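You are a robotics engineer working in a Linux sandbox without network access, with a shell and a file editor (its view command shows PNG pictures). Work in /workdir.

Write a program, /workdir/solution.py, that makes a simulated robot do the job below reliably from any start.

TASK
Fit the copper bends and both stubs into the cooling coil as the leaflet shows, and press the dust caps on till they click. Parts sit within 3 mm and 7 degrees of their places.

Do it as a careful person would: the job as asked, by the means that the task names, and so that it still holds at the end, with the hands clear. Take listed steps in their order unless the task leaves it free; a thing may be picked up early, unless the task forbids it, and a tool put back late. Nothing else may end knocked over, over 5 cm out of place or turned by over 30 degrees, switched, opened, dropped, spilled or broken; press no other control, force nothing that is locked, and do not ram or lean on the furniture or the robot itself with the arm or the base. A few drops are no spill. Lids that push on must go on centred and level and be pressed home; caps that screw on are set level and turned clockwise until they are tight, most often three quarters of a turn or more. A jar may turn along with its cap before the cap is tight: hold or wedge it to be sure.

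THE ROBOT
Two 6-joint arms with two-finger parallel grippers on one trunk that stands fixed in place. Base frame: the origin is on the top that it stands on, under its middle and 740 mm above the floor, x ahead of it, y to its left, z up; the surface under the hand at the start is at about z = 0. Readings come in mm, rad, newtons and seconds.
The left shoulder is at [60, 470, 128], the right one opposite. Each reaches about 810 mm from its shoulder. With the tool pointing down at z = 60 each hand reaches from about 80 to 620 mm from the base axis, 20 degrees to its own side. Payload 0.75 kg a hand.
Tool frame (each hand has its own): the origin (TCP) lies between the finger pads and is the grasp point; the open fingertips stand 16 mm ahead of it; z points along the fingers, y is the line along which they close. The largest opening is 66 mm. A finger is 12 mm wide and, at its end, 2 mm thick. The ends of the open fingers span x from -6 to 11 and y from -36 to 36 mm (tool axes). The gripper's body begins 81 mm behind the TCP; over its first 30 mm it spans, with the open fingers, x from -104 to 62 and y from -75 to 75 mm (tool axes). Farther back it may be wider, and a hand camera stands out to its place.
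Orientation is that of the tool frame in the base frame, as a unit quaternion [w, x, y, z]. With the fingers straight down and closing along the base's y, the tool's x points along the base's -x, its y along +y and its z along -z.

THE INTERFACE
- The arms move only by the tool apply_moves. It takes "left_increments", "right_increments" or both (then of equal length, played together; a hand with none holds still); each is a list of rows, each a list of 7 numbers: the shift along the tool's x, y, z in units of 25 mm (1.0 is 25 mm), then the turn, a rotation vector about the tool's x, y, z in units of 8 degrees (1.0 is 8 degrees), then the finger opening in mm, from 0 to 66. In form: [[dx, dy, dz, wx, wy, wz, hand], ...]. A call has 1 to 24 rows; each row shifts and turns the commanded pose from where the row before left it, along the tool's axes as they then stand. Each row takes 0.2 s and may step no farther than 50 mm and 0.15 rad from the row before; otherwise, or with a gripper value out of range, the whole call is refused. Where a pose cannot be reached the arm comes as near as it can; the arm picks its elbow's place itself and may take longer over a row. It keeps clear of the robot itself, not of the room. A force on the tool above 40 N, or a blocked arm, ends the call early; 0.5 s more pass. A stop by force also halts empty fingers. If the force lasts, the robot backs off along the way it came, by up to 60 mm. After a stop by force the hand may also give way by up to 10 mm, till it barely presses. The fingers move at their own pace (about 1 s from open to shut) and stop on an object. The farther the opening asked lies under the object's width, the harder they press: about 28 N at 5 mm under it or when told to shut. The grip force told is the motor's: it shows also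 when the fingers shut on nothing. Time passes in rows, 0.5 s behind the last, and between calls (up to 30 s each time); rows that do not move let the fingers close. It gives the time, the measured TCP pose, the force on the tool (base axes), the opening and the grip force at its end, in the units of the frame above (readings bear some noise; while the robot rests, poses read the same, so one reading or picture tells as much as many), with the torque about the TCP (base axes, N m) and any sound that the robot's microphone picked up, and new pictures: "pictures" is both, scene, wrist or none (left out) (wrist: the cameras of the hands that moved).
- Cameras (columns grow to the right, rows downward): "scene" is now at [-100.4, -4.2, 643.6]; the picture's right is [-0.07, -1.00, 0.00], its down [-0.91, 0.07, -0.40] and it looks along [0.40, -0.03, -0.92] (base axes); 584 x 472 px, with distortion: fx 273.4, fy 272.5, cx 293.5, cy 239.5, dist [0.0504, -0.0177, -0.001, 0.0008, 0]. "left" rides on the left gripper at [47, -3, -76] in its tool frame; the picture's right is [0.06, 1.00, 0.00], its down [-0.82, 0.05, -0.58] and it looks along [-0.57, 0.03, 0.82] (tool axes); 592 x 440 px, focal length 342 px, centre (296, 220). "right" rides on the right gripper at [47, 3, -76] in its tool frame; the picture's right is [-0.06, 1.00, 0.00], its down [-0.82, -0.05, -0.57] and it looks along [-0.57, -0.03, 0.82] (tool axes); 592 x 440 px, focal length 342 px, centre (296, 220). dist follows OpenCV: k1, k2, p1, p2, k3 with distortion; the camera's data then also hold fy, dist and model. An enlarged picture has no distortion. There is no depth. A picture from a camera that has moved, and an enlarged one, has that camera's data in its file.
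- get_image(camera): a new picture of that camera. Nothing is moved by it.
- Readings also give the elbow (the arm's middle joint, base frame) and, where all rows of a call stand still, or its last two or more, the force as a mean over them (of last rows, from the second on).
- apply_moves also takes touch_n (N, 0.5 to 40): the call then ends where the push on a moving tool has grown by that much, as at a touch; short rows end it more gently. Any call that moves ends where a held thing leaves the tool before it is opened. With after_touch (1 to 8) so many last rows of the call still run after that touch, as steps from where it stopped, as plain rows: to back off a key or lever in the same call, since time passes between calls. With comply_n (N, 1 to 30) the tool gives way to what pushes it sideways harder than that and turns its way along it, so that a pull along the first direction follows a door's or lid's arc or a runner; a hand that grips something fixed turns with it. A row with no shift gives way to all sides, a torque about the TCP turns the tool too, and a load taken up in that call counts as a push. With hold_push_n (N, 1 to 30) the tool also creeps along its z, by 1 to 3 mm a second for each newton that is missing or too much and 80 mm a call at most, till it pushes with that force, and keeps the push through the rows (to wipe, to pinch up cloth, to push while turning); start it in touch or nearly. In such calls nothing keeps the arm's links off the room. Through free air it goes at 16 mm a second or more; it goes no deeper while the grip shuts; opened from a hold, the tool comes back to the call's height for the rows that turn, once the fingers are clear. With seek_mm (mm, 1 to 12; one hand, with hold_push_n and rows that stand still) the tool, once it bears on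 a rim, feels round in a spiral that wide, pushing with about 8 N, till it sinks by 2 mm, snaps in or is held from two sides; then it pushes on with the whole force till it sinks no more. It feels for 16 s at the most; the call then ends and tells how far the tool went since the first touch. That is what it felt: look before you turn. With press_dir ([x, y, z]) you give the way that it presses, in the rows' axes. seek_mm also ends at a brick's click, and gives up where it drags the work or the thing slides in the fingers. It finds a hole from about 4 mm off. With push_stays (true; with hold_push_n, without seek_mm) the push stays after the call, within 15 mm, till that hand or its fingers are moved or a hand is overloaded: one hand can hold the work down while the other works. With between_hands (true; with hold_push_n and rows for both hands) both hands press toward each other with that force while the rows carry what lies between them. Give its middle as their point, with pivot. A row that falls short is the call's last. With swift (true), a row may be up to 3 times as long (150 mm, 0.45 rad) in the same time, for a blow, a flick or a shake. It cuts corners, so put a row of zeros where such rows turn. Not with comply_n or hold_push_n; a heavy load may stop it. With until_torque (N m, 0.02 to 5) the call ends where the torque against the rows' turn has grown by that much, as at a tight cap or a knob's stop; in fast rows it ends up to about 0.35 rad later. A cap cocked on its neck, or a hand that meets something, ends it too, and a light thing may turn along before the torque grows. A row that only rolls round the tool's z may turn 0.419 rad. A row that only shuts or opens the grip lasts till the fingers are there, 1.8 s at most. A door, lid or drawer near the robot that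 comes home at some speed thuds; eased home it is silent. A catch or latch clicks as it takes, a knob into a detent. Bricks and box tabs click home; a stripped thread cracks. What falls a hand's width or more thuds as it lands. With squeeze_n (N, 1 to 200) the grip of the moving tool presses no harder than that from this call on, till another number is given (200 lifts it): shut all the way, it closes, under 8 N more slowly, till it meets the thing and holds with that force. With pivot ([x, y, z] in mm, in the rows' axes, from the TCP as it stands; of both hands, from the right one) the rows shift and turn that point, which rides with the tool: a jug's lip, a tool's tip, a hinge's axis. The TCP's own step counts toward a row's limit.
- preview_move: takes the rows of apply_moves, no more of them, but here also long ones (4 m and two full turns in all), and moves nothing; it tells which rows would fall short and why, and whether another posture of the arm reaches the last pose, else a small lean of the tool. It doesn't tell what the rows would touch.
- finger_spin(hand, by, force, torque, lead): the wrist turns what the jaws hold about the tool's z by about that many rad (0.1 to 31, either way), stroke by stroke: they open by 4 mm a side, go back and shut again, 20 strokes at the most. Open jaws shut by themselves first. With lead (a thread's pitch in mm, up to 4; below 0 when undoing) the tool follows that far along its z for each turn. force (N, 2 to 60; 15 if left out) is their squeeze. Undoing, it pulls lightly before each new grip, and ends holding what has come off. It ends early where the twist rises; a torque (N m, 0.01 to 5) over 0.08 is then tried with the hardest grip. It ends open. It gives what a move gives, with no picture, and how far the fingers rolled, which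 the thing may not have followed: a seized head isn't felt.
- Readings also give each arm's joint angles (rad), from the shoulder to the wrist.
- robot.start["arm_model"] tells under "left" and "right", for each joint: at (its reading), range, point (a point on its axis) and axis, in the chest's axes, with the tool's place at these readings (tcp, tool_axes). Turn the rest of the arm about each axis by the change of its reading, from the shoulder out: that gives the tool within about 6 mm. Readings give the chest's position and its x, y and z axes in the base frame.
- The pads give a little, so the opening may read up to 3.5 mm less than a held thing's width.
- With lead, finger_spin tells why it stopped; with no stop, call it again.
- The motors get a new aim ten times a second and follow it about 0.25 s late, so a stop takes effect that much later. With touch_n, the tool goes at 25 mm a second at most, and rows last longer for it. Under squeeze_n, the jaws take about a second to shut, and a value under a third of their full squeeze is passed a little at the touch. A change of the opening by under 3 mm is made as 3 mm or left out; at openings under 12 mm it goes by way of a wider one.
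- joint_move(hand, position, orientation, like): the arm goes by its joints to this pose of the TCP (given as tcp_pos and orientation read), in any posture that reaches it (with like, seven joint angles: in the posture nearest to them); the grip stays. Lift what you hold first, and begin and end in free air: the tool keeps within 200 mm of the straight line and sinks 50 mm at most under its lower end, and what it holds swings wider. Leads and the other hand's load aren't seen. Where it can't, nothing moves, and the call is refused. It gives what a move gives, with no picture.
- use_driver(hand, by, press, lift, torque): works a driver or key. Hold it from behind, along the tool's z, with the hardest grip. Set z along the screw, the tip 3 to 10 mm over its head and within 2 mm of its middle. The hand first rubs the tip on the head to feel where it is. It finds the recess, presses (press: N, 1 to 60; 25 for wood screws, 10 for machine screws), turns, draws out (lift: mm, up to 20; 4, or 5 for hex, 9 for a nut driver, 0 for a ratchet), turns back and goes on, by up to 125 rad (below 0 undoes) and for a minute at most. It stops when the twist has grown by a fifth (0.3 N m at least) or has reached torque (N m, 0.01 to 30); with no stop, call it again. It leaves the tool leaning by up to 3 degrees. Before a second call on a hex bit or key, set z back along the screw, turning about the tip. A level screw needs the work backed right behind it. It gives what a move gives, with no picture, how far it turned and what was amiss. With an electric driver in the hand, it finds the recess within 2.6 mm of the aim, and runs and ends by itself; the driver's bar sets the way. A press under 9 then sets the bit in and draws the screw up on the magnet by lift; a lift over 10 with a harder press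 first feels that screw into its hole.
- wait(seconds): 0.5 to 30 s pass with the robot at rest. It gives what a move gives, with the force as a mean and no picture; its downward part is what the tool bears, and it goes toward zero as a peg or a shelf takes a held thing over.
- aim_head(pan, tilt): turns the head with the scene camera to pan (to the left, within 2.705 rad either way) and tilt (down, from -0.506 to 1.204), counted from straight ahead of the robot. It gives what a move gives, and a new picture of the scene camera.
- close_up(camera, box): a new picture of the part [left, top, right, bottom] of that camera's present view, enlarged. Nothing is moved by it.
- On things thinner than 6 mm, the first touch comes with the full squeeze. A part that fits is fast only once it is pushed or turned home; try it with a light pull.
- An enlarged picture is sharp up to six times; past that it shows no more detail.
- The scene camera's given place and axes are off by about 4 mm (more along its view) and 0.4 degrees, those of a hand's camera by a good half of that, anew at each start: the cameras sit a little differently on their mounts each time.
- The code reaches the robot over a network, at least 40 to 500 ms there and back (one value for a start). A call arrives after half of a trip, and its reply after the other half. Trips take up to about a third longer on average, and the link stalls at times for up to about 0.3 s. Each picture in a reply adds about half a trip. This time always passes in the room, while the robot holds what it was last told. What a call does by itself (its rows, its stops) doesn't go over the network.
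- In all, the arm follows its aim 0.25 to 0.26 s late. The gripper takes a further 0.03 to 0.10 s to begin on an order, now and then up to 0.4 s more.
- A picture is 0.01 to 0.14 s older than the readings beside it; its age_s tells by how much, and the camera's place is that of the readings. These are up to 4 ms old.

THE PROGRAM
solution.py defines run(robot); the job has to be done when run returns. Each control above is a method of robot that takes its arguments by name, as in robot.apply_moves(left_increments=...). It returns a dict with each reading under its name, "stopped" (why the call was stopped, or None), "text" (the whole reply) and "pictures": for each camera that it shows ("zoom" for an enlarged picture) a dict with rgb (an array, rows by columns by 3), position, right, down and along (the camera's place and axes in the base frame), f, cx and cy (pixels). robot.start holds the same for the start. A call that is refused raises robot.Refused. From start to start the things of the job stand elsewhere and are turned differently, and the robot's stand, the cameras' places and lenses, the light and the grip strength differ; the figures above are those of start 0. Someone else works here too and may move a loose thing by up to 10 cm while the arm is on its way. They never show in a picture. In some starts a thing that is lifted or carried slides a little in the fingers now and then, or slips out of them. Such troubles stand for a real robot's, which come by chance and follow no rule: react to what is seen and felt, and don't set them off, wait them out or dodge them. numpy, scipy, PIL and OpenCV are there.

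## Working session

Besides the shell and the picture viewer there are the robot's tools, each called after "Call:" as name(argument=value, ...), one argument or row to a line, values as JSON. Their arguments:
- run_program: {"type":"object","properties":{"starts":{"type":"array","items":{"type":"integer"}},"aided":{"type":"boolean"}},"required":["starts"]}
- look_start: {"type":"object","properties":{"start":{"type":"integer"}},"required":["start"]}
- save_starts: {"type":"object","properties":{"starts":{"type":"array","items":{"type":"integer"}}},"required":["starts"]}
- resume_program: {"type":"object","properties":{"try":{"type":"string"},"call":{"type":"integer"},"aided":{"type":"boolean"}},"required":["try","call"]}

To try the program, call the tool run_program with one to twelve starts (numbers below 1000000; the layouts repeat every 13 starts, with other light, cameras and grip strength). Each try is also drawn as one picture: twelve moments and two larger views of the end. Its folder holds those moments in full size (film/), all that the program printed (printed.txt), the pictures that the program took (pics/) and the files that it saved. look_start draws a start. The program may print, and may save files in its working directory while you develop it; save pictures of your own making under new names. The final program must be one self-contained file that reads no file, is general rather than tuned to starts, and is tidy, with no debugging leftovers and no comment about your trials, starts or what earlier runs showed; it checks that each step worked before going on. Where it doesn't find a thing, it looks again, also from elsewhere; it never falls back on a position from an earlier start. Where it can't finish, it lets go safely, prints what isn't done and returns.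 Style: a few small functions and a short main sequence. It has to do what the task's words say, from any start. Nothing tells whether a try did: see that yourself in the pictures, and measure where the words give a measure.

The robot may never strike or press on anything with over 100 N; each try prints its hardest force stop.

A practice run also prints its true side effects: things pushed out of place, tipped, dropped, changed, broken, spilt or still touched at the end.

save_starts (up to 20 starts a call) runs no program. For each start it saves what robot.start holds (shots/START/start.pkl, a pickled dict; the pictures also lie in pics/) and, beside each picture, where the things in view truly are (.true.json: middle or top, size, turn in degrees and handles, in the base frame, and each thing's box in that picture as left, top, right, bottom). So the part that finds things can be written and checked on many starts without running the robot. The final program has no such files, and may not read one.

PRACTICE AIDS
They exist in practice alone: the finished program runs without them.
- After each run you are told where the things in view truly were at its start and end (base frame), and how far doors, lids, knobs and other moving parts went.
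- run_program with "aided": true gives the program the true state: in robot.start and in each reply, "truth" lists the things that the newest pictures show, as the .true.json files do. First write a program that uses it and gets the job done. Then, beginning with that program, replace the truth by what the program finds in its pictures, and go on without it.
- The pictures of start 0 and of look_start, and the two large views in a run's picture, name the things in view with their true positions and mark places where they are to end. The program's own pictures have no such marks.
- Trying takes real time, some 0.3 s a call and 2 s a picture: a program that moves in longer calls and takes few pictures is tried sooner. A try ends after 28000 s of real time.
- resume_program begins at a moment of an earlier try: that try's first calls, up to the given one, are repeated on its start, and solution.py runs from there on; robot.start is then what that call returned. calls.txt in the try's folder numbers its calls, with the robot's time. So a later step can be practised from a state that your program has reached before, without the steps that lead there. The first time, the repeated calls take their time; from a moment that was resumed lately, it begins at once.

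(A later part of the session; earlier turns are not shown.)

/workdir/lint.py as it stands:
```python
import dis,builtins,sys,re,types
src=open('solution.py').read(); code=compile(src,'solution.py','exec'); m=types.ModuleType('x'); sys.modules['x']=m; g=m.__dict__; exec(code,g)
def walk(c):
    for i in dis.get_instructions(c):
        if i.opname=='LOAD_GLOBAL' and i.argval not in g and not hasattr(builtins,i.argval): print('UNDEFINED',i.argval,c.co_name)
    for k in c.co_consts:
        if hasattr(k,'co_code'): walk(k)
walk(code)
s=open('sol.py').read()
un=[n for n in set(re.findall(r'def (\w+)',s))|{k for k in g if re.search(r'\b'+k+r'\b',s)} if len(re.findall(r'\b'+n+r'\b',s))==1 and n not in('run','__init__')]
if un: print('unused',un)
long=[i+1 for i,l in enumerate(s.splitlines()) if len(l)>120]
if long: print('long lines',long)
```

```bash
cd /workdir && cat build.sh && wc src/*.py && cat src/a_geometry.py
```

```text
#!/bin/sh
cd /workdir; cat src/*.py "$@" > solution.py; python3 -c "import ast;ast.parse(open('solution.py').read())"; cat src/*.py > sol.py
python3 lint.py
  262  1316  9396 src/a_geometry.py
  186  1209  9621 src/b_vision.py
  240  1570 12936 src/c_arm.py
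  170  1115  8878 src/d_bench.py
  324  1856 15906 src/e_hand.py
  119   595  5600 src/f_job.py
 1301  7661 62337 total
"""Fit the bends, the stubs and the dust caps to the cooling coil, in the leaflet's order.

Things are found by laying the outlines of their shapes on the edges in a picture. The head
camera surveys the bench; each arm learns its joint errors by looking at the coil; the hand
cameras then guide every grip and every insertion. Lengths are in mm, angles in rad, and
poses are 4 x 4 matrices in the base frame.
"""
from collections import Counter
from contextlib import suppress
from dataclasses import dataclass
from itertools import islice, product

import cv2
import numpy as np
from numpy.linalg import inv, norm
from scipy.spatial.distance import cdist
from scipy.spatial.transform import Rotation


class Trouble(Exception):
    """A step did not work out."""


# ---------------------------------------------------------------- geometry

def frame(shift=(0, 0, 0), turn=(0, 0, 0)):
    pose = np.eye(4)
    pose[:3, :3] = cv2.Rodrigues(np.array(turn, float))[0]
    pose[:3, 3] = shift
    return pose


def spin(yaw):
    return frame(turn=(0, 0, yaw))


def raised(pose, height):
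    return frame((0, 0, height)) @ pose


def pointing_down(place, yaw, lean=(0, 0, 0)):
    """A pose with z down and x towards yaw, then turned by lean."""
    return frame(place, (0, 0, yaw)) @ frame(turn=(np.pi, 0, 0)) @ frame(turn=lean)


def bearing(vector):
    return np.arctan2(vector[1], vector[0])


def eased(steps):
    """Shares of a way, up to 1, that begin and end gently."""
    return (1 - np.cos(np.linspace(0, np.pi, int(steps) + 2)[1:])) / 2


def twist(pose):
    """The shift and the rotation vector of a pose, as six numbers."""
    return np.r_[pose[:3, 3], Rotation.from_matrix(pose[:3, :3]).as_rotvec()]


def moved(pose, points):
    """Points, or balls (x, y, z, radius), carried by a pose."""
    points = np.array(points, float)
    points[..., :3] = points[..., :3] @ pose[:3, :3].T + pose[:3, 3]
    return points


def grid(*axes):
    return np.array(list(product(*axes)), float)


def ring(radius, z, corners=24):
    angle = np.arange(corners) * 2 * np.pi / corners
    return np.c_[radius * np.cos(angle), radius * np.sin(angle), np.full(corners, z)]


def joined(rings):
    """A shape, that is a list of convex point sets, that runs through the rings."""
    return [np.vstack(pair) for pair in zip(rings, rings[1:])]


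def turned(*profile):
    return joined([ring(radius, z) for radius, z in profile])


# ---------------------------------------------------------------- what things look like
# A look is a list of (shape, tint), the foremost first. A tint is a measure of colour that
# is higher inside the shape than around it.

def whole(look):
    return [piece for shape, _ in look for piece in shape]


def ruddy(rgb):
    return np.log((rgb[..., 0] + 12) / (rgb[..., 1] + 12))


def cool(rgb):
    return np.log((rgb[..., 2] + 12) / (rgb[..., 1] + 12))


def warm(rgb):
    return ruddy(rgb) - 0.7 * cool(rgb)


def coppery(rgb):
    return ruddy(rgb) - 0.4 * np.log(rgb[..., 1] + 12)


def brassy(rgb):
    return -coppery(rgb)


def slaty(rgb):
    return np.log(rgb[..., 2] + 12) - 1.5 * np.log(rgb[..., 0] + 12)


def pale(rgb):
    return np.log(rgb.min(-1) + 12)


def dark(rgb):
    return -np.log(rgb.sum(-1) + 30)


def is_red(rgb):
    return (ruddy(rgb) > 0.25) & (ruddy(rgb) + cool(rgb) > 0.2)


def is_blue(rgb):
    return (cool(rgb) > 0.1) & (cool(rgb) - ruddy(rgb) > 0.22)


def is_brown(rgb):
    return (ruddy(rgb) > 0.02) & (warm(rgb) > 0.09) & ~is_red(rgb)


def is_white(rgb):
    return (ruddy(rgb) + cool(rgb) > -0.07) & (abs(warm(rgb)) < 0.1) & (rgb.min(-1) > 130)


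TUBE = 6.35
PLATE_TOP, SOCKET_FLOOR, SOCKET_TOP = 100, 112, 123
BLOCK_FLOOR, BLOCK_TOP = 8, 19
CAP_DEPTH = 12

# The coil's x runs along the rows, away from the marked end; its y points to the blue row.
RED_ROW = grid((np.arange(8) - 3.75) * 38, [-22], [0])
BLUE_ROW = RED_ROW + (19, 44, 0)
SOCKET = turned((TUBE, PLATE_TOP), (TUBE, 108), (7.4, 111), (7.4, 121), (8.4, SOCKET_TOP))
PLATE = joined([grid([x], (-46, 46), [PLATE_TOP]) for x in np.linspace(-170.8, 170.8, 9)])
COIL = [([piece + at for at in [*RED_ROW, *BLUE_ROW] for piece in SOCKET], warm),
        ([ring(16, PLATE_TOP) + RED_ROW[0]], warm),
        ([ring(16, PLATE_TOP) + BLUE_ROW[0]], cool),
        (PLATE, pale)]
BLOCK = [([grid((-42, 42), (-90, 90), (0, BLOCK_TOP))], warm)]
BLOCK_SLOTS = [frame((0, y, BLOCK_FLOOR)) for y in (-69, -23, 23, 69)]
LEAFLET = [(joined([grid([0], (-210, 210), [5]), grid([148], (-210, 210), [265])]), pale)]
COLLAR = [np.vstack([ring(7.2, 12.4), ring(7.6, 13.2), ring(7.2, 14)])]
FOOT = turned((5.6, 0), (TUBE, 0.8), (TUBE, 12.8))

FINGER_END = [np.vstack([grid((-1.3, 8.65), (0, 1.8), [15.4]), grid((-9, 10.5), [0], [-30.6]),
                         [(19.75, 14.55, -30.6), (-18, 22, -30.6)]])]
FINGER_HULL = [np.vstack([grid((-2.3, 9.7), (-0.5, 2.5), [16.5]), grid((-14, 14), [-1], [-58]),
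                          [(29, 16, -45), (29, 3, -53), (-24, 16, -46)]]),
               np.array([(34.5, 3, -53), (34.5, 21, -53), (27, 26, -61), (15, 26, -65), (15, 3, -65)])]


def fingers(shape, opening):
    return [(piece + (0, opening / 2, 0)) * (1, side, 1) for piece in shape for side in (1, -1)]


@dataclass(eq=False)
class Grip:
    tool: np.ndarray    # the tool's pose in the part's frame
    width: float
    cost: float


@dataclass(eq=False)
class Kind:
    """A sort of part. Its origin is the middle of its foot, and z points up when it is fitted."""
    name: str
    look: list
    colour: object
    height: float
    balls: np.ndarray   # its bulk
    grips: list
    rests: list         # the ways it can lie on a flat top, other than upright
    is_round: bool = True
    is_cap: bool = False

    @property
    def shape(self):
        return whole(self.look)

    @property
    def spins(self):
        """The turns about z after which it fits as before."""
        return [spin(yaw) for yaw in np.arange(0, 6.28, np.pi / 12 if self.is_round else np.pi)]


def grips(height, width, depths, yaw=0.0, cost=0.0):
    """Grips at a point of the part's axis. A slight lean gives the camera the best view."""
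    return [Grip(frame((0, 0, height), (0, 0, yaw)) @ frame(turn=(np.pi, 0, 0))
                 @ frame(turn=(0, np.radians(lean), 0)) @ frame((-3, 0, depth - 15.4)),
                 width, cost + ((lean + 12) / 14) ** 2 + (depths[0] - depth) / 2)
            for lean in (-12, 0, -25, 15, -40, 40, -55, 55) for depth in depths]


def lying(middle, height, slope=0.0):
    return frame((0, 0, height), (np.pi / 2 - slope, 0, 0)) @ frame((0, 0, -middle))


def bend(name, span):
    def both(leg):
        return [piece + (x, 0, 0) for x in (-span / 2, span / 2) for piece in leg]

    arch = [frame((0, 0, 26), (0, -a, 0)) @ frame((span / 2, 0, 0)) for a in np.linspace(0, np.pi, 15)]
    tube = joined([moved(at, ring(TUBE, 0)) for at in arch]) + both(turned((TUBE, 13.6), (TUBE, 26)))
    look = [(tube, coppery), (both(COLLAR), brassy), (both(FOOT), coppery)]
    balls = np.vstack([grid((-span / 2, span / 2), [0], (6, 16), [7]), [(*at[:3, 3], 7) for at in arch[::2]]])
    holds = grips(26 + span / 2, 2 * TUBE, [12]) + grips(22, span + 2 * TUBE, [3], np.pi / 2, 5)
    return Kind(name, look, is_brown, 26 + span / 2 + TUBE, balls, holds, [lying(26, TUBE)], is_round=False)


def cap(name, radius, tint, colour):
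    body = turned((radius + 0.4, 0), (radius + 0.4, 2.5), (radius, 3.5), (radius, 15.4), (radius - 1.6, 17))
    rests = [lying(8.5, radius + 0.2), frame((0, 0, 17), (np.pi, 0, 0))]
    return Kind(name, [([ring(radius - 1.6, 17)], pale), (body, tint)], colour, 17, grid([0], [0], [8.5], [radius + 1]),
                grips(9.5, 2 * radius, [6.5, 5]), rests, is_cap=True)


NARROW = bend("narrow bend", 38)
WIDE = bend("wide bend", norm(BLUE_ROW[7] - RED_ROW[7]))
INLET = Kind("inlet stub",
             [([ring(5.2, 72)], slaty), (turned((TUBE, 48), (TUBE, 71.2), (5.6, 72)), coppery),
              (joined([ring(11, 28, 6), ring(11, 48, 6)]), warm), (turned((TUBE, 13.6), (TUBE, 28)), coppery),
              (COLLAR, brassy), (FOOT, coppery)],
             is_brown, 72, np.vstack([grid([0], [0], (6, 16, 26, 56, 66), [7.5]), grid([0], [0], (33, 43), [12])]),
             grips(61, 2 * TUBE, [8, 5]), [lying(36, 9.5)])
OUTLET = Kind("outlet stub",
              [([ring(8.3, 62)], slaty),
               (turned((TUBE, 13.6), (TUBE, 20), (9.52, 28), (9.52, 61.2), (8.7, 62)), coppery),
               (COLLAR, brassy), (FOOT, coppery)],
              is_brown, 62, np.vstack([grid([0], [0], (6, 16), [7.5]), grid([0], [0], (30, 42, 54), [11])]),
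              grips(49, 19.05, [10, 5]), [lying(31, 9.52)])
RED_CAP = cap("red cap", 9.0, warm, is_red)
BLUE_CAP = cap("blue cap", 12.1, cool, is_blue)


def across(first, second):
    return frame((first + second) / 2 + (0, 0, SOCKET_FLOOR), (0, 0, bearing(second - first)))


# The leaflet's steps: each part, and its seat in the coil's frame.
STEPS = [(NARROW, across(row[i], row[i + 1])) for row in (BLUE_ROW, RED_ROW) for i in (1, 3, 5)] + [
    (WIDE, across(RED_ROW[7], BLUE_ROW[7])),
    (INLET, raised(frame(RED_ROW[0]), SOCKET_FLOOR)),
    (OUTLET, raised(frame(BLUE_ROW[0]), SOCKET_FLOOR)),
    (RED_CAP, raised(frame(RED_ROW[0]), SOCKET_FLOOR + INLET.height - CAP_DEPTH)),
    (BLUE_CAP, raised(frame(BLUE_ROW[0]), SOCKET_FLOOR + OUTLET.height - CAP_DEPTH))]
```

```bash
cd /workdir && cat src/b_vision.py src/c_arm.py
```

```text
# ---------------------------------------------------------------- fitting outlines to pictures

class View:
    """A picture without distortion, the pose of its camera, and a mask of what to ignore."""

    def __init__(self, picture, pose=None):
        self.rgb = cv2.GaussianBlur(picture["rgb"].astype(np.float32), (0, 0), 0.8)
        self.f = picture["f"]
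        self.centre = np.array([picture["cx"], picture["cy"]]) - 0.5
        self.size = np.array(self.rgb.shape[1::-1])
        self.hidden = np.pad(np.zeros(self.size[::-1] - 6, np.uint8), 3, constant_values=255)
        if pose is None:
            axes = Rotation.from_matrix(np.c_[picture["right"], picture["down"], picture["along"]])
            pose = frame(picture["position"], axes.as_rotvec())
        self.pose = pose

    def balanced(self):
        """Take out the light's colour cast, judging by what is nearly grey."""
        is_grey = (abs(ruddy(self.rgb) + cool(self.rgb)) < 0.06) & (abs(warm(self.rgb)) < 0.25)
        grey = self.rgb[is_grey].sum(0, float) + 1
        self.rgb *= grey.mean() / grey
        return self

    def project(self, points):
        local = (points - self.pose[:3, 3]) @ self.pose[:3, :3]
        return local[..., :2] / np.maximum(local[..., 2:], 5) * self.f + self.centre

    def point_at(self, pixels, z):
        rays = (pixels - self.centre) / self.f @ self.pose[:3, :2].T + self.pose[:3, 2]
        return self.pose[:3, 3] + rays * (z - self.pose[2, 3]) / rays[..., 2:]

    def scale(self, points):
        """Pixels per mm at these points."""
        return self.f / np.maximum((points - self.pose[:3, 3]) @ self.pose[:3, 2], 5)

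    def mask(self, shape, pose):
        mask = np.zeros_like(self.hidden)
        for piece in shape:
            corners = np.round(self.project(moved(pose, piece)) * 16).astype(np.int32)
            cv2.fillConvexPoly(mask, cv2.convexHull(corners), 255, shift=4)
        return mask

    def hide(self, shape, pose, margin=2):
        self.hidden |= grown(self.mask(shape, pose), margin)

    def box_round(self, points, margin, most_zoom):
        """The box for a close-up of these points."""
        pixels = np.clip(self.project(points), 0, self.size)
        low, high = pixels.min(0) - margin, pixels.max(0) + margin
        half = self.size * np.clip(((high - low) / self.size).max(), 1 / most_zoom, 1) / 2
        middle = np.clip((low + high) / 2, half, self.size - half)
        return np.round(np.r_[middle - half, middle + half]).astype(int).tolist()


def grown(mask, margin):
    return cv2.dilate(mask, np.ones((2 * margin + 1, 2 * margin + 1), np.uint8))


def sample(image, pixels):
    pixels = pixels.astype(np.float32)
    return cv2.remap(image, pixels[..., 0], pixels[..., 1], cv2.INTER_LINEAR, borderMode=cv2.BORDER_REPLICATE)


def outlines(view, look, pose, spacing):
    """For each layer in sight: points of its outline, their outward normals in the picture, its tint."""
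    covered = view.hidden.copy()
    for shape, tint in look:
        if np.ptp(shape[0][:, 2]) == 0 and (inv(pose) @ view.pose)[2, 3] < shape[0][0, 2]:
            continue    # a flat face, seen from behind
        hulls = [moved(pose, piece) for piece in shape]
        hulls = [h[cv2.convexHull(view.project(h).astype(np.float32), returnPoints=False)[:, 0]] for h in hulls]
        heads, tails = np.vstack(hulls), np.vstack([np.roll(h, -1, 0) for h in hulls])
        sides = view.project(tails) - view.project(heads)
        lengths = norm(sides, axis=1) + 1e-9
        ends = np.cumsum(lengths)
        along = np.arange(0, ends[-1], max(spacing, ends[-1] / 30000))
        side = np.searchsorted(ends, along)
        points = tails[side] + (heads - tails)[side] * ((ends[side] - along) / lengths[side])[:, None]
        normals = sides[side, ::-1] * (1, -1) / lengths[side, None]
        own = view.mask(shape, pose)
        free = sample(own | covered, (view.project(points) + 1.5 * normals)[None])[0] < 64
        covered |= grown(own, 2)
        if free.any():
            yield points[free], normals[free], tint


def edge_offsets(view, points, normals, tint, reach):
    """How far outside each outline point the picture's edge lies, in pixels; NaN for no edge.

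    Shiny metal mirrors its surroundings, so an edge where the tint doesn't fall counts too, but less.
    """
    steps = np.arange(-reach - 2.0, reach + 3)
    pixels = view.project(points)[:, None] + normals[:, None] * steps[:, None]
    left, right = (sample(view.rgb, pixels + normals[:, None, ::-1] * (side, -side)) for side in (1, -1))
    colours = (left + right) / 2
    slope = norm(colours[:, 2:] - colours[:, :-2], axis=2)
    before, here, after = slope[:, :-2], slope[:, 1:-1], slope[:, 2:]
    inside, outside = colours[:, :-4], colours[:, 4:]
    fall, contrast = tint(inside) - tint(outside), norm(np.log((inside + 12) / (outside + 12)), axis=2)
    is_edge = (here >= before) & (here > after) & (here > 3 + 1.5 * norm(left - right, axis=2)[:, 2:-2])
    strength = np.clip(fall, 0, 0.5) + np.minimum(contrast, 0.6) / 5
    merit = (is_edge & (strength > 0.06)) * strength * np.exp(-0.85 * (steps[2:-2] / reach) ** 2)
    offsets = steps[2:-2] + (before - after) / np.minimum(before - 2 * here + after, -1e-6) / 2
    chosen = np.arange(len(points)), merit.argmax(1)
    return np.where(merit[chosen] > 0, offsets[chosen], np.nan)


def fit(view, look, pose, slack, pivot=None, reaches=(12, 8, 5, 3), start=None):
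    """Refine a pose. slack gives its six uncertainties about the pivot (the pose itself by default).

    The search may start elsewhere. Returns the pose and its support: the share of the outline that lies on edges.
    """
    pivot = pose if pivot is None else pivot
    prior = np.r_[slack, 0.5] ** -2.0   # the seventh unknown is how much blur swells the outline
    state = np.zeros(7) if start is None else np.r_[twist(inv(pivot) @ start @ inv(pose) @ pivot), 0]

    def change(x):
        return pivot @ frame(x[:3], x[3:6]) @ inv(pivot)

    for reach in reaches:
        layers = list(outlines(view, look, change(state) @ pose, 3))
        if sum(len(layer[0]) for layer in layers) < 10:
            return pose, 0.0
        points, normals = (np.vstack([layer[i] for layer in layers]) for i in (0, 1))
        offsets = np.concatenate([edge_offsets(view, *layer, reach) for layer in layers])
        offsets = np.nan_to_num(offsets, nan=1e3) - state[6]
        unmoved, pixels = moved(inv(change(state)), points), view.project(points)
        rates = [((view.project(moved(change(state + d), unmoved)) - pixels) * normals).sum(1) * 1e4
                 for d in np.eye(7)[:6] * 1e-4]
        rates, step = np.stack(rates + [np.ones(len(points))], 1), np.zeros(7)
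        for spread in np.geomspace(reach, max(0.8, reach / 5), 5):
            weights = (1 + ((offsets - rates @ step) / spread) ** 2) ** -2 * min(1, 100 / len(points)) / spread ** 2
            step = np.linalg.solve(rates.T @ (rates * weights[:, None]) + np.diag(prior),
                                   rates.T @ (weights * offsets) - prior * state)
        state += step
    on_edge = abs(offsets - rates @ step) < np.maximum(1.3, 0.3 * view.scale(points))
    return change(state) @ pose, on_edge.mean()


def slide(view, look, pose, span):
    """Shift a pose level, by up to span pixels, to where its outline shows most. Returns it and a score."""
    stride = max(1.0, span / 20)
    shifts = grid(*[np.arange(-span, span + 1, stride)] * 2)
    score, seen = np.zeros(len(shifts)), []
    for points, normals, tint in outlines(view, look, pose, 5):
        pixels, out = view.project(points)[:, None] + shifts, (1 + stride) * normals[:, None]
        fall = tint(sample(view.rgb, pixels - out)) - tint(sample(view.rgb, pixels + out))
        score += (np.clip(fall, -0.2, 0.5) * (sample(view.hidden, pixels) == 0)).sum(0)
        seen.extend(points)
    if not seen:
        return pose, 0.0
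    middle = np.mean(seen, 0)
    found = view.point_at(view.project(middle) + shifts[score.argmax()], middle[2])
    return frame(found - middle) @ pose, score.max() / (len(seen) + 5)


def best(findings):
    """The best of some (..., score) tuples."""
    return max(findings, key=lambda finding: finding[-1], default=(None, 0.0))


def seek(view, look, guesses, span, slack, keep=3):
    """The best supported pose near any of the guesses; slack is along the base's axes."""
    slid = sorted((slide(view, look, guess, span) for guess in guesses), key=lambda finding: -finding[1])
    return best(fit(view, look, pose, slack, frame(pose[:3, 3]), (8, 5, 3, 3)) for pose, _ in slid[:keep])


def patches(view, colour, smallest, largest, thinnest=1):
    """The borders of the patches of a colour that cover between so many square mm of the bench."""
    mask = (colour(view.rgb) & (view.hidden == 0)).astype(np.uint8)
    for operation, size in ((cv2.MORPH_CLOSE, 5), (cv2.MORPH_OPEN, thinnest)):
        mask = cv2.morphologyEx(mask, operation, cv2.getStructuringElement(cv2.MORPH_ELLIPSE, (size, size)))
    borders = [border[:, 0] for border in cv2.findContours(mask, cv2.RETR_EXTERNAL, cv2.CHAIN_APPROX_NONE)[0]]
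    return [b for b in borders if smallest < cv2.contourArea(np.float32(view.point_at(b, 0)[:, :2])) < largest]


def overlap(view, look, pose, border):
    """How well a shape and a patch cover each other, from 0 to 1."""
    shape = view.mask(whole(look), pose) & ~view.hidden
    patch = cv2.fillPoly(np.zeros_like(shape), [border], 255)
    return np.count_nonzero(shape & patch) / np.count_nonzero(shape | patch)


ON_A_TOP = (10, 10, 0.5, 0.003, 0.003, 0.2)


# ---------------------------------------------------------------- the arms

UPPER_ARM, FOREARM, HAND = np.array([59.55, 0, 300]), 300, 199.75
JOINT_RANGE = np.array([(-2.9, 2.9), (-1.7, 1.19), (0.5, 3.0), (-2.9, 2.9), (0.2, 2.17), (-3.0, 3.0)])
FRICTION = np.array([5.7, 9.8, 8.4, 2.5, 2.5, 6.2]) / 1000     # how far a moving joint trails its aim
STIFFNESS = np.array([200, 200, 200, 100, 100, 100]) * 1000     # N mm per rad
CAMERA_MOUNT = {"left": frame((47, -2.8, -75.6), np.radians((-28.05, -26.47, 83.68))),
                "right": frame((47, 2.8, -75.6), np.radians((-26.85, -28.55, 90.26)))}
# An arm's errors: 6 joint offsets, 3 sags, the base's 6 and the camera mount's 6.
ERROR_SIZES = np.r_[0.015, 0.015, 0.015, 0.04, 0.04, 0.05, [0.01] * 3,
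                    6, 6, 1, 0.001, 0.001, 0.01, 0.5, 0.1, 0.7, [0.004] * 3]
HAND_BALLS = np.vstack([grid((-14, 14), (-58, -29, 0, 29, 58), [-98], [24]),
                        grid((-85, -55), (-14, 14), (-100, -125), [26]),
                        grid([48], [0], (-86, -100), [20]),
                        grid([0], [0], (-135, -170, -205), [45])])
FINGER_BALLS = np.array([(2.5 + x * (5 + 0.3 * back - r), r, 15.4 - back, r + 0.06 * back)
                         for back, r in ((1, 1), (5, 1.8), (10, 2.8), (17, 4), (27, 6), (40, 9), (58, 13), (80, 16))
                         for x in (-1, 0, 1.3)])


class Arm:
    """One arm. Joint vectors are as the motors read them; poses are where the tool truly is."""

    def __init__(self, robot, name):
        self.robot, self.name = robot, name
        self.side = 1 if name == "left" else -1
        self.shoulder = np.array([60, 470 * self.side, 128])
        self.mount = CAMERA_MOUNT[name]
        self.errors = np.zeros(len(ERROR_SIZES))
        self.lens = View(robot.start["pictures"][name])
        self.clicked = False
        self.read(robot.start)
        self.aim, self.droop = self.joints, np.zeros(6)
        level = self.solve(pointing_down(self.tool[:3, 3], np.pi), -0.2)
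        if level is not None and abs(level - self.joints).max() < 0.08:
            self.droop = level - self.joints
        self.asked_opening = 66
        self.part = self.in_hand = None     # what it holds, and the pose of that in the tool's frame

    # -- kinematics

    def chain(self, angles, point=(0, 0, 0)):
        """For a flawless arm: the tool's pose, the joints' places, and the Jacobian of a point of the tool."""
        links = (self.shoulder, (0, 0, 0), UPPER_ARM, (0, 0, FOREARM), (0, 0, 0), (0, 0, HAND))
        roll, pitch = np.array([0, 0, -self.side]), np.array([0, 1, 0])
        pose, places, axes = np.eye(4), [], []
        for link, axis, angle in zip(links, (roll, pitch, pitch, roll, pitch, roll), angles):
            pose = pose @ frame(link, axis * angle)
            places.append(pose[:3, 3])
            axes.append(pose[:3, :3] @ axis)
        return pose, np.array(places), np.cross(axes, moved(pose, point) - places).T

    @staticmethod
    def joint_errors(joints, errors):
        upper, fore, hand = np.sin(np.cumsum(joints[[1, 2, 4]]) + (0.2, 0, 0))
        sag = errors[6:9] * (upper + fore, fore, hand)
        return errors[:6] + (0, sag[0], sag[1], 0, sag[2], 0)

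    def tool_at(self, joints, errors=None):
        errors = self.errors if errors is None else errors
        return frame(errors[9:12], errors[12:15]) @ self.chain(joints + self.joint_errors(joints, errors))[0]

    def camera_at(self, joints, errors):
        return self.tool_at(joints, errors) @ frame(errors[15:18]) @ self.mount @ frame(turn=errors[18:])

    @property
    def tool(self):
        return self.tool_at(self.joints)

    def solve(self, tool, spare=0.1):
        """The joints that bring the tool to a pose, or None where they have not that much range to spare."""
        tool = inv(frame(self.errors[9:12], self.errors[12:15])) @ tool
        wrist = tool[:3, 3] - HAND * tool[:3, 2] - self.shoulder
        upper, crook = norm(UPPER_ARM), np.arctan2(UPPER_ARM[0], UPPER_ARM[2])
        elbow = np.arccos(np.clip((wrist @ wrist - upper ** 2 - FOREARM ** 2) / (2 * upper * FOREARM), -1, 1))
        lift = np.arctan2(norm(wrist[:2]), wrist[2]) - np.arctan2(np.sin(elbow), upper / FOREARM + np.cos(elbow))
        heading = np.arctan2(wrist[1], wrist[0])
        rest = (spin(heading) @ frame(turn=(0, lift + elbow, 0)))[:3, :3].T @ tool[:3, :3]
        angles = np.array([-self.side * heading, lift - crook, elbow + crook,
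                           -self.side * np.arctan2(rest[1, 2], rest[0, 2]), np.arccos(np.clip(rest[2, 2], -1, 1)),
                           -self.side * np.arctan2(rest[2, 1], -rest[2, 0])])
        joints = angles
        for _ in range(3):
            joints = angles - self.joint_errors(joints, self.errors)
        return joints if np.all((JOINT_RANGE.T - joints) * [[-1], [1]] > spare) else None

    def balls(self, joints, opening):
        """The bulk of the hand and the forearm."""
        pose, places, _ = self.chain(joints + self.joint_errors(joints, self.errors))
        finger = FINGER_BALLS + (0, opening / 2, 0, 0)
        hand = moved(pose, np.vstack([finger, finger * (1, -1, 1, 1), HAND_BALLS]))
        forearm = np.c_[np.linspace(places[2], places[3], 7), np.full(7, 45)]
        return moved(frame(self.errors[9:12], self.errors[12:15]), np.vstack([hand, forearm]))

    # -- moving

    def read(self, reply):
        """Take in a reply. The TCP reads finer than the joints, so it trims them."""
        joints = np.delete(reply[self.name + "_joint angles"], 2)
        pose, _, rates = self.chain(joints)
        miss = reply[self.name + "_tcp_pos"] - pose[:3, 3]
        self.joints = joints + rates.T @ np.linalg.solve(rates @ rates.T + 1e4 * np.eye(3), miss)
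        self.opening = reply[self.name + "_opening"]
        self.clicked |= any(sound in str(reply.get("heard")) for sound in ("snap", "click"))

    def play(self, aims):
        """Send joint aims, one a row."""
        for first in range(0, len(aims), 24):
            poses = [self.chain(aim + self.droop)[0] for aim in [self.aim, *aims[first:first + 24]]]
            steps = [twist(inv(a) @ b) / np.repeat((25, np.radians(8)), 3) for a, b in zip(poses, poses[1:])]
            rows = [[*step.tolist(), float(self.asked_opening)] for step in steps]
            reply = self.robot.apply_moves(**{self.name + "_increments": rows})
            self.read(reply)
            if reply["stopped"]:
                self.aim = self.joints - self.droop
                raise Trouble(f"the {self.name} arm was stopped: {reply['stopped']}")
            self.aim = np.array(aims[first:first + 24][-1])

    def trim(self, heading):
        """After a move through free air, work out from the joints how far they droop under their commands."""
        aim = self.aim + 0.35 * (abs(heading) >= 1) * (self.joints + FRICTION * heading - self.aim)
        aim = np.clip(aim, self.joints - FRICTION - 0.004, self.joints + FRICTION + 0.004)
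        self.aim, self.droop = aim, self.droop + self.aim - aim

    def swing(self, goal):
        """Make a long move by the joints, easing off at both ends."""
        poses = [self.chain(joints)[0] for joints in np.linspace(self.aim, goal, 11)]
        steps = np.array([twist(inv(a) @ b) for a, b in zip(poses, poses[1:])])
        rows = 10 * max(norm(steps[:, :3], axis=1).max() / 26, norm(steps[:, 3:], axis=1).max() / 0.088)
        self.play([self.aim + (goal - self.aim) * share for share in eased(rows)] + [goal])
        self.trim(np.zeros(6))

    def glide(self, tool, stride=3.0, free=True):
        """Make a straight move of about stride mm a row, leading each joint by its friction."""
        start = self.tool
        shift, turn = twist(inv(start) @ tool).reshape(2, 3)
        shares = eased(max(norm(shift) / stride, norm(turn) / 0.04))
        path = [self.solve(start @ frame(shift * share, turn * share), 0) for share in shares]
        if any(joints is None for joints in path):
            raise Trouble(f"out of the {self.name} arm's reach")
        rates = np.diff([self.joints, *path], axis=0) / np.diff([0, *shares])[:, None]
        headings = np.clip(rates / 0.003, -1, 1)
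        aims = path + FRICTION * headings
        self.play([*aims, aims[-1]])
        if free:
            self.trim(headings[-1])

    def resting_aim(self):
        """An aim under which the first three joints creep on less."""
        return np.r_[(self.aim + self.joints)[:3] / 2, self.aim[3:]]

    def settle(self, tool, within, point=(0, 0, 0)):
        """Glide to a pose, then nudge the first three joints till a point of the tool's frame is true."""
        self.glide(tool)
        for _ in range(8):
            rates = self.chain(self.joints, point)[2][:, :3]
            turns = np.linalg.solve(rates, moved(tool, point) - moved(self.tool, point))
            turns = np.r_[turns * (abs(turns) * norm(rates * [[1], [1], [0.3]], axis=0) > within), 0, 0, 0]
            if not turns.any():
                return
            lead = np.sign(turns) * np.maximum((self.aim - self.joints) * np.sign(turns), 0.6 * FRICTION)
            self.play([np.where(turns, self.joints + turns + lead, self.resting_aim())] * 2)

    def dip(self, depth):
        """Lower the tool by the shoulder alone, which disturbs it least sideways."""
        turn = -depth / self.chain(self.joints)[2][2, 1] + FRICTION[1]
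        aims = np.tile(self.resting_aim(), (5, 1))
        aims[:, 1] = self.joints[1] + turn * np.array((0.4, 0.6, 0.8, 1, 1))
        self.play(aims)

    def push(self, tool, point, most):
        """Press down with a point of the tool, harder and harder till something clicks, steering against drift."""
        steer = np.zeros(6)
        for force in range(6, most + 1, 3):
            sunk = (moved(self.tool, point) - moved(tool, point))[2]
            true = self.solve(raised(tool, sunk), 0)
            if self.clicked or true is None or sunk < -12:
                return
            steer += 0.7 * (true - self.joints)
            twists = -force * self.chain(self.joints, point)[2][2] / STIFFNESS
            aim = true + steer + twists + FRICTION * np.clip(twists / 0.02, -1, 1)
            self.play([(self.aim + aim) / 2] + [aim] * 3)

    def relax(self):
        self.play([self.joints] * 2)

    def set_opening(self, opening):
        rows = int(abs(opening - self.opening) / 12) + 3
        self.asked_opening = min(opening, 66)
        self.play([self.aim] * rows)

    # -- seeing

    def view(self, points=None, margin=0):
        """A picture from the hand: all of it, or a close-up of these points with so many mm round them."""
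        self.lens.pose = self.camera_at(self.joints, self.errors)
        if points is None:
            return View(self.robot.get_image(camera=self.name)["pictures"][self.name], self.lens.pose)
        box = self.lens.box_round(points, margin * self.lens.scale(points).mean(), 3)
        return View(self.robot.close_up(camera=self.name, box=box)["pictures"]["zoom"], self.lens.pose)

    def hide_hand(self, view):
        view.hide(fingers(FINGER_HULL, self.opening), self.tool)
        if self.part:
            view.hide(self.part.kind.shape, self.tool @ self.in_hand, 4)
        return view

    def find_mount(self):
        """Learn from the fingers in the picture where the camera sits on the hand."""
        view = self.view()
        view.pose = self.mount
        view.hidden[300:] = view.hidden[:, :30] = view.hidden[:, -30:] = 255
        view.hidden[205:, :130] = view.hidden[205:, -130:] = 255
        pose, support = fit(view, [(fingers(FINGER_END, self.opening), dark)], np.eye(4),
                            (3, 3, 5, 2e-4, 2e-4, 0.002), view.pose, (25, 20, 12, 8, 5, 3))
        if support > 0.8:
            self.mount = inv(pose) @ self.mount
        return support > 0.8

    def learn_errors(self, sightings):
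        """Fit the arm's errors to pairs of joints and true camera poses."""
        ahead = frame((0, 0, 150))

        def misses(scaled):
            poses = [inv(self.camera_at(joints, scaled * ERROR_SIZES) @ ahead) @ camera @ ahead
                     for joints, camera in sightings]
            return np.concatenate([twist(pose) / np.repeat((0.5, 0.004), 3) for pose in poses])

        scaled, unit = self.errors / ERROR_SIZES, np.eye(len(ERROR_SIZES))
        for _ in range(2):
            miss = misses(scaled)
            rates = np.stack([(misses(scaled + d * 1e-3) - miss) * 1e3 for d in unit], 1)
            weights = np.ones(len(miss))
            for _ in range(15):
                step = -np.linalg.solve(rates.T @ (rates * weights[:, None]) + unit, rates.T @ (weights * miss) + scaled)
                weights = np.repeat(1 / (1 + ((miss + rates @ step).reshape(-1, 6) ** 2).sum(1) / 20), 6)
            scaled = scaled + step
        self.errors = scaled * ERROR_SIZES
        return np.count_nonzero(weights[::6] > 0.3)
```

```bash
cd /workdir && cat src/d_bench.py
```

```text
# ---------------------------------------------------------------- what stands where

def plan_view(robot, pan=0.0):
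    """The bench seen straight down from the head, pieced together from close-ups."""
    lens = View(robot.aim_head(pan=pan, tilt=1.2)["pictures"]["scene"])
    eye, scale = lens.pose[:3, 3], 1.25
    blank = {"rgb": np.zeros((1100, 1460, 3)), "f": scale * eye[2], "cx": 730, "cy": scale * (700 - eye[0])}
    plan = View(blank, pointing_down(eye, -np.pi / 2))
    ground = plan.point_at(np.indices(plan.size).T, 0)
    for x, y in product((-30, 260, 550), (-390, 390, 0)):
        box = lens.box_round(grid((x - 145, x + 145), (y - 195, y + 195), [0]), 4, 6)
        tile = View(robot.close_up(camera="scene", box=box)["pictures"]["zoom"])
        pixels = tile.project(ground)
        inside = ((pixels > 2) & (pixels < tile.size - 3)).all(2)
        plan.rgb[inside] = sample(tile.rgb, pixels)[inside]
    return plan.balanced()


def find_coil(view, hints):
    """The coil's pose, starting from hints and from the red and the blue disc that lie side by side on it."""
    reds, blues = ([view.point_at(np.array(cv2.minEnclosingCircle(border)[0]), PLATE_TOP) * (1, 1, 0)
                    for border in patches(view, colour, 150, 2000, 3)] for colour in (is_red, is_blue))
    gap = BLUE_ROW[0] - RED_ROW[0]
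    guesses = [frame(red, (0, 0, bearing(blue - red) - bearing(gap) + turn)) @ frame(-RED_ROW[0])
               for red, blue in product(reds, blues) if abs(norm(blue - red) - norm(gap)) < 12
               for turn in np.linspace(-0.24, 0.24, 13)]
    pose, support = seek(view, COIL, guesses + hints, 15, (10, 10, 8, 0.007, 0.007, 0.1))
    return pose if support > 0.5 else None


def find_leaflet(view):
    """The leaflet's pose, from a long side of a white patch that may be its lower edge."""
    guesses = []
    for border in patches(view, is_white, 8000, 400000, 9):
        corners = view.point_at(cv2.approxPolyDP(cv2.convexHull(border), 6, True)[:, 0], 5) * (1, 1, 0)
        for a, b in zip(corners, np.roll(corners, -1, 0)):
            if 120 < norm(b - a) < 450:
                guesses += [frame(end, (0, 0, bearing(b - a) - np.pi / 2)) @ frame((0, y, 0))
                            for end, y in ((a, 210), (b, -210))]
    pose, support = seek(view, LEAFLET, guesses, 15, ON_A_TOP)
    return pose if support > 0.5 else None


def find_blocks(view):
    for border in patches(view, is_brown, 11000, 26000, 31):
        (x, y), (across, along), degrees = cv2.minAreaRect(view.point_at(border, 12)[:, :2].astype(np.float32))
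        yaw = np.radians(degrees + 90 * (across > along))
        pose, support = seek(view, BLOCK, [frame((x, y, 0), (0, 0, yaw + d)) for d in (-0.1, 0, 0.1)], 15, ON_A_TOP)
        if support + overlap(view, BLOCK, pose, border) > 1.4:
            yield pose


def find_standing(view, slot, kinds):
    """The part that stands in a slot, in a list, or an empty one."""
    kind, pose, support = best((kind, *fit(view, Part(kind, slot).look, slot, (1, 1, 0.5, 0.01, 0.01, 0.02),
                                           reaches=(4, 3, 3))) for kind in kinds)
    return [Part(kind, pose)] if support > 0.65 else []


def recognise(view, border, kinds):
    """The kind and the pose, standing or else lying, that explain a patch best, and a score up to 2."""
    def match(kind, rests, turns):
        guesses = []
        for rest, yaw in product(rests, turns):
            middle = moved(spin(yaw) @ rest, (0, 0, kind.height / 2))
            guesses.append(frame(view.point_at(border.mean(0), middle[2]) - middle) @ spin(yaw) @ rest)
        pose, support = seek(view, kind.look, guesses, 25 * view.scale(guesses[0][:3, 3]), ON_A_TOP)
        return kind, pose, support + overlap(view, kind.look, pose, border)

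    standing = best(match(kind, [np.eye(4)], np.arange(0, 1 if kind.is_round else np.pi, 0.35)) for kind in kinds)
    if standing[-1] > 1.45:
        return standing
    return best([standing] + [match(kind, kind.rests, np.arange(0, 6.28, 0.35)) for kind in kinds])


@dataclass(eq=False)
class Part:
    kind: Kind
    pose: np.ndarray
    fitted: bool = False

    @property
    def look(self):
        """Without the feet, if they are in holes."""
        in_holes = self.pose[2, 2] > 0.9 and self.pose[2, 3] > BLOCK_FLOOR / 2
        return self.kind.look[:-1] if in_holes and not self.kind.is_cap else self.kind.look


class Bench:
    """Everything that is not in a hand."""

    # The robot's own post and turrets are balls, and its base plates are boxes (pose, half sizes).
    ROBOT_BALLS = np.vstack([np.linspace((0, 0, 0, 56), (-230, 0, 420, 40), 14), grid([60], (-470, 470), (40, 120), [85])])
    ROBOT_BOXES = [(frame((60, y, 0), (0, 0, yaw)), (102, 42, 25)) for y in (-470, 470) for yaw in np.arange(4) * np.pi / 4]

    def __init__(self):
        self.coil = self.leaflet = None
        self.blocks, self.parts = [], []
        self.height_error = 0.0

    def open_steps(self):
        """The steps still to do, with their seats in the base frame."""
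        return [(kind, self.coil @ seat) for kind, seat in STEPS[self.steps_done():]]

    def steps_done(self):
        return sum(part.fitted for part in self.parts)

    def missing(self):
        return list((Counter(kind for kind, _ in STEPS) - Counter(part.kind for part in self.parts)).elements())

    def boxes(self):
        boxes = [(self.coil @ frame((0, 0, 50)), (172, 48, 50)), (self.coil, (190, 58, 4))]
        boxes += [(block @ frame((0, 0, 9.5)), (42, 90, 9.5)) for block in self.blocks]
        if self.leaflet is not None:
            boxes.append((self.leaflet @ frame((74, 0, 135), (0, 0.517, 0)) @ frame((4, 0, 0)), (6, 212, 154)))
            boxes.append((self.leaflet @ frame((170, 0, 132)), (24, 212, 132)))
        return boxes

    def clearance(self, balls, ignore=()):
        """The smallest gap between these balls and anything. The bench's top is known well, so its gap counts sixfold."""
        sockets = np.c_[np.vstack([RED_ROW, BLUE_ROW]) + (0, 0, SOCKET_TOP - 8), np.full(16, 11)]
        others = np.vstack([self.ROBOT_BALLS, moved(self.coil, sockets)]
                           + [moved(part.pose, part.kind.balls) for part in self.parts if part not in ignore])
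        gaps = [(cdist(balls[:, :3], others[:, :3]) - others[:, 3]).min(1)]
        gaps += [norm(np.maximum(abs((balls[:, :3] - pose[:3, 3]) @ pose[:3, :3]) - half, 0), axis=1)
                 for pose, half in self.boxes() + self.ROBOT_BOXES]
        return min((np.min(gaps, 0) - balls[:, 3]).min(), 6 * (balls[:, 2] - balls[:, 3]).min())

    def survey(self, view):
        """Find everything afresh in a plan view. What is fitted stays with the coil."""
        self.place_coil(view)
        view.pose = raised(view.pose, -self.height_error)
        self.leaflet = find_leaflet(view)
        self.blocks = list(find_blocks(view))
        self.parts = [part for part in self.parts if part.fitted]
        self.parts += [part for block in self.blocks for slot in BLOCK_SLOTS
                       for part in find_standing(view, block @ slot, (NARROW, WIDE))]
        for kind, seat in self.open_steps()[:1]:
            if kind in self.missing():
                self.parts += find_standing(view, seat, [kind])
        self.spot(view)

    def place_coil(self, view):
        """The coil stands level on the bench, which tells the error of the head camera's height."""
        seen = find_coil(view, [] if self.coil is None else [raised(self.coil, self.height_error)])
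        if seen is None:
            raise Trouble("the coil is not in sight")
        coil = frame(moved(seen, (0, 0, PLATE_TOP)) * (1, 1, 0), (0, 0, bearing(seen[:, 0])))
        if self.coil is None:
            self.coil, self.height_error = coil, seen[2, 3]
        elif abs(moved(coil, RED_ROW) - moved(self.coil, RED_ROW)).max() > 2.5:
            for part in self.parts:
                part.pose = coil @ inv(self.coil) @ part.pose
            self.coil = coil

    def spot(self, view):
        """Look for the missing parts among the patches that nothing known accounts for."""
        for pose, half in self.boxes():
            view.hide([grid(*[(-1, 1)] * 3) * half], pose)
        for shape, pose in [(COIL[0][0], self.coil)] + [(part.kind.shape, part.pose) for part in self.parts]:
            view.hide(shape, pose, 3)
        missing = list(dict.fromkeys(self.missing()))
        findings = [recognise(view, border, [kind for kind in missing if kind.colour is colour])
                    for colour in dict.fromkeys(kind.colour for kind in missing)
                    for border in patches(view, colour, 150, 3500, 3)]
        for kind, pose, score in sorted(findings, key=lambda finding: -finding[-1]):
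            if score > 1.3 and kind in self.missing():
                self.parts.append(Part(kind, pose))
```

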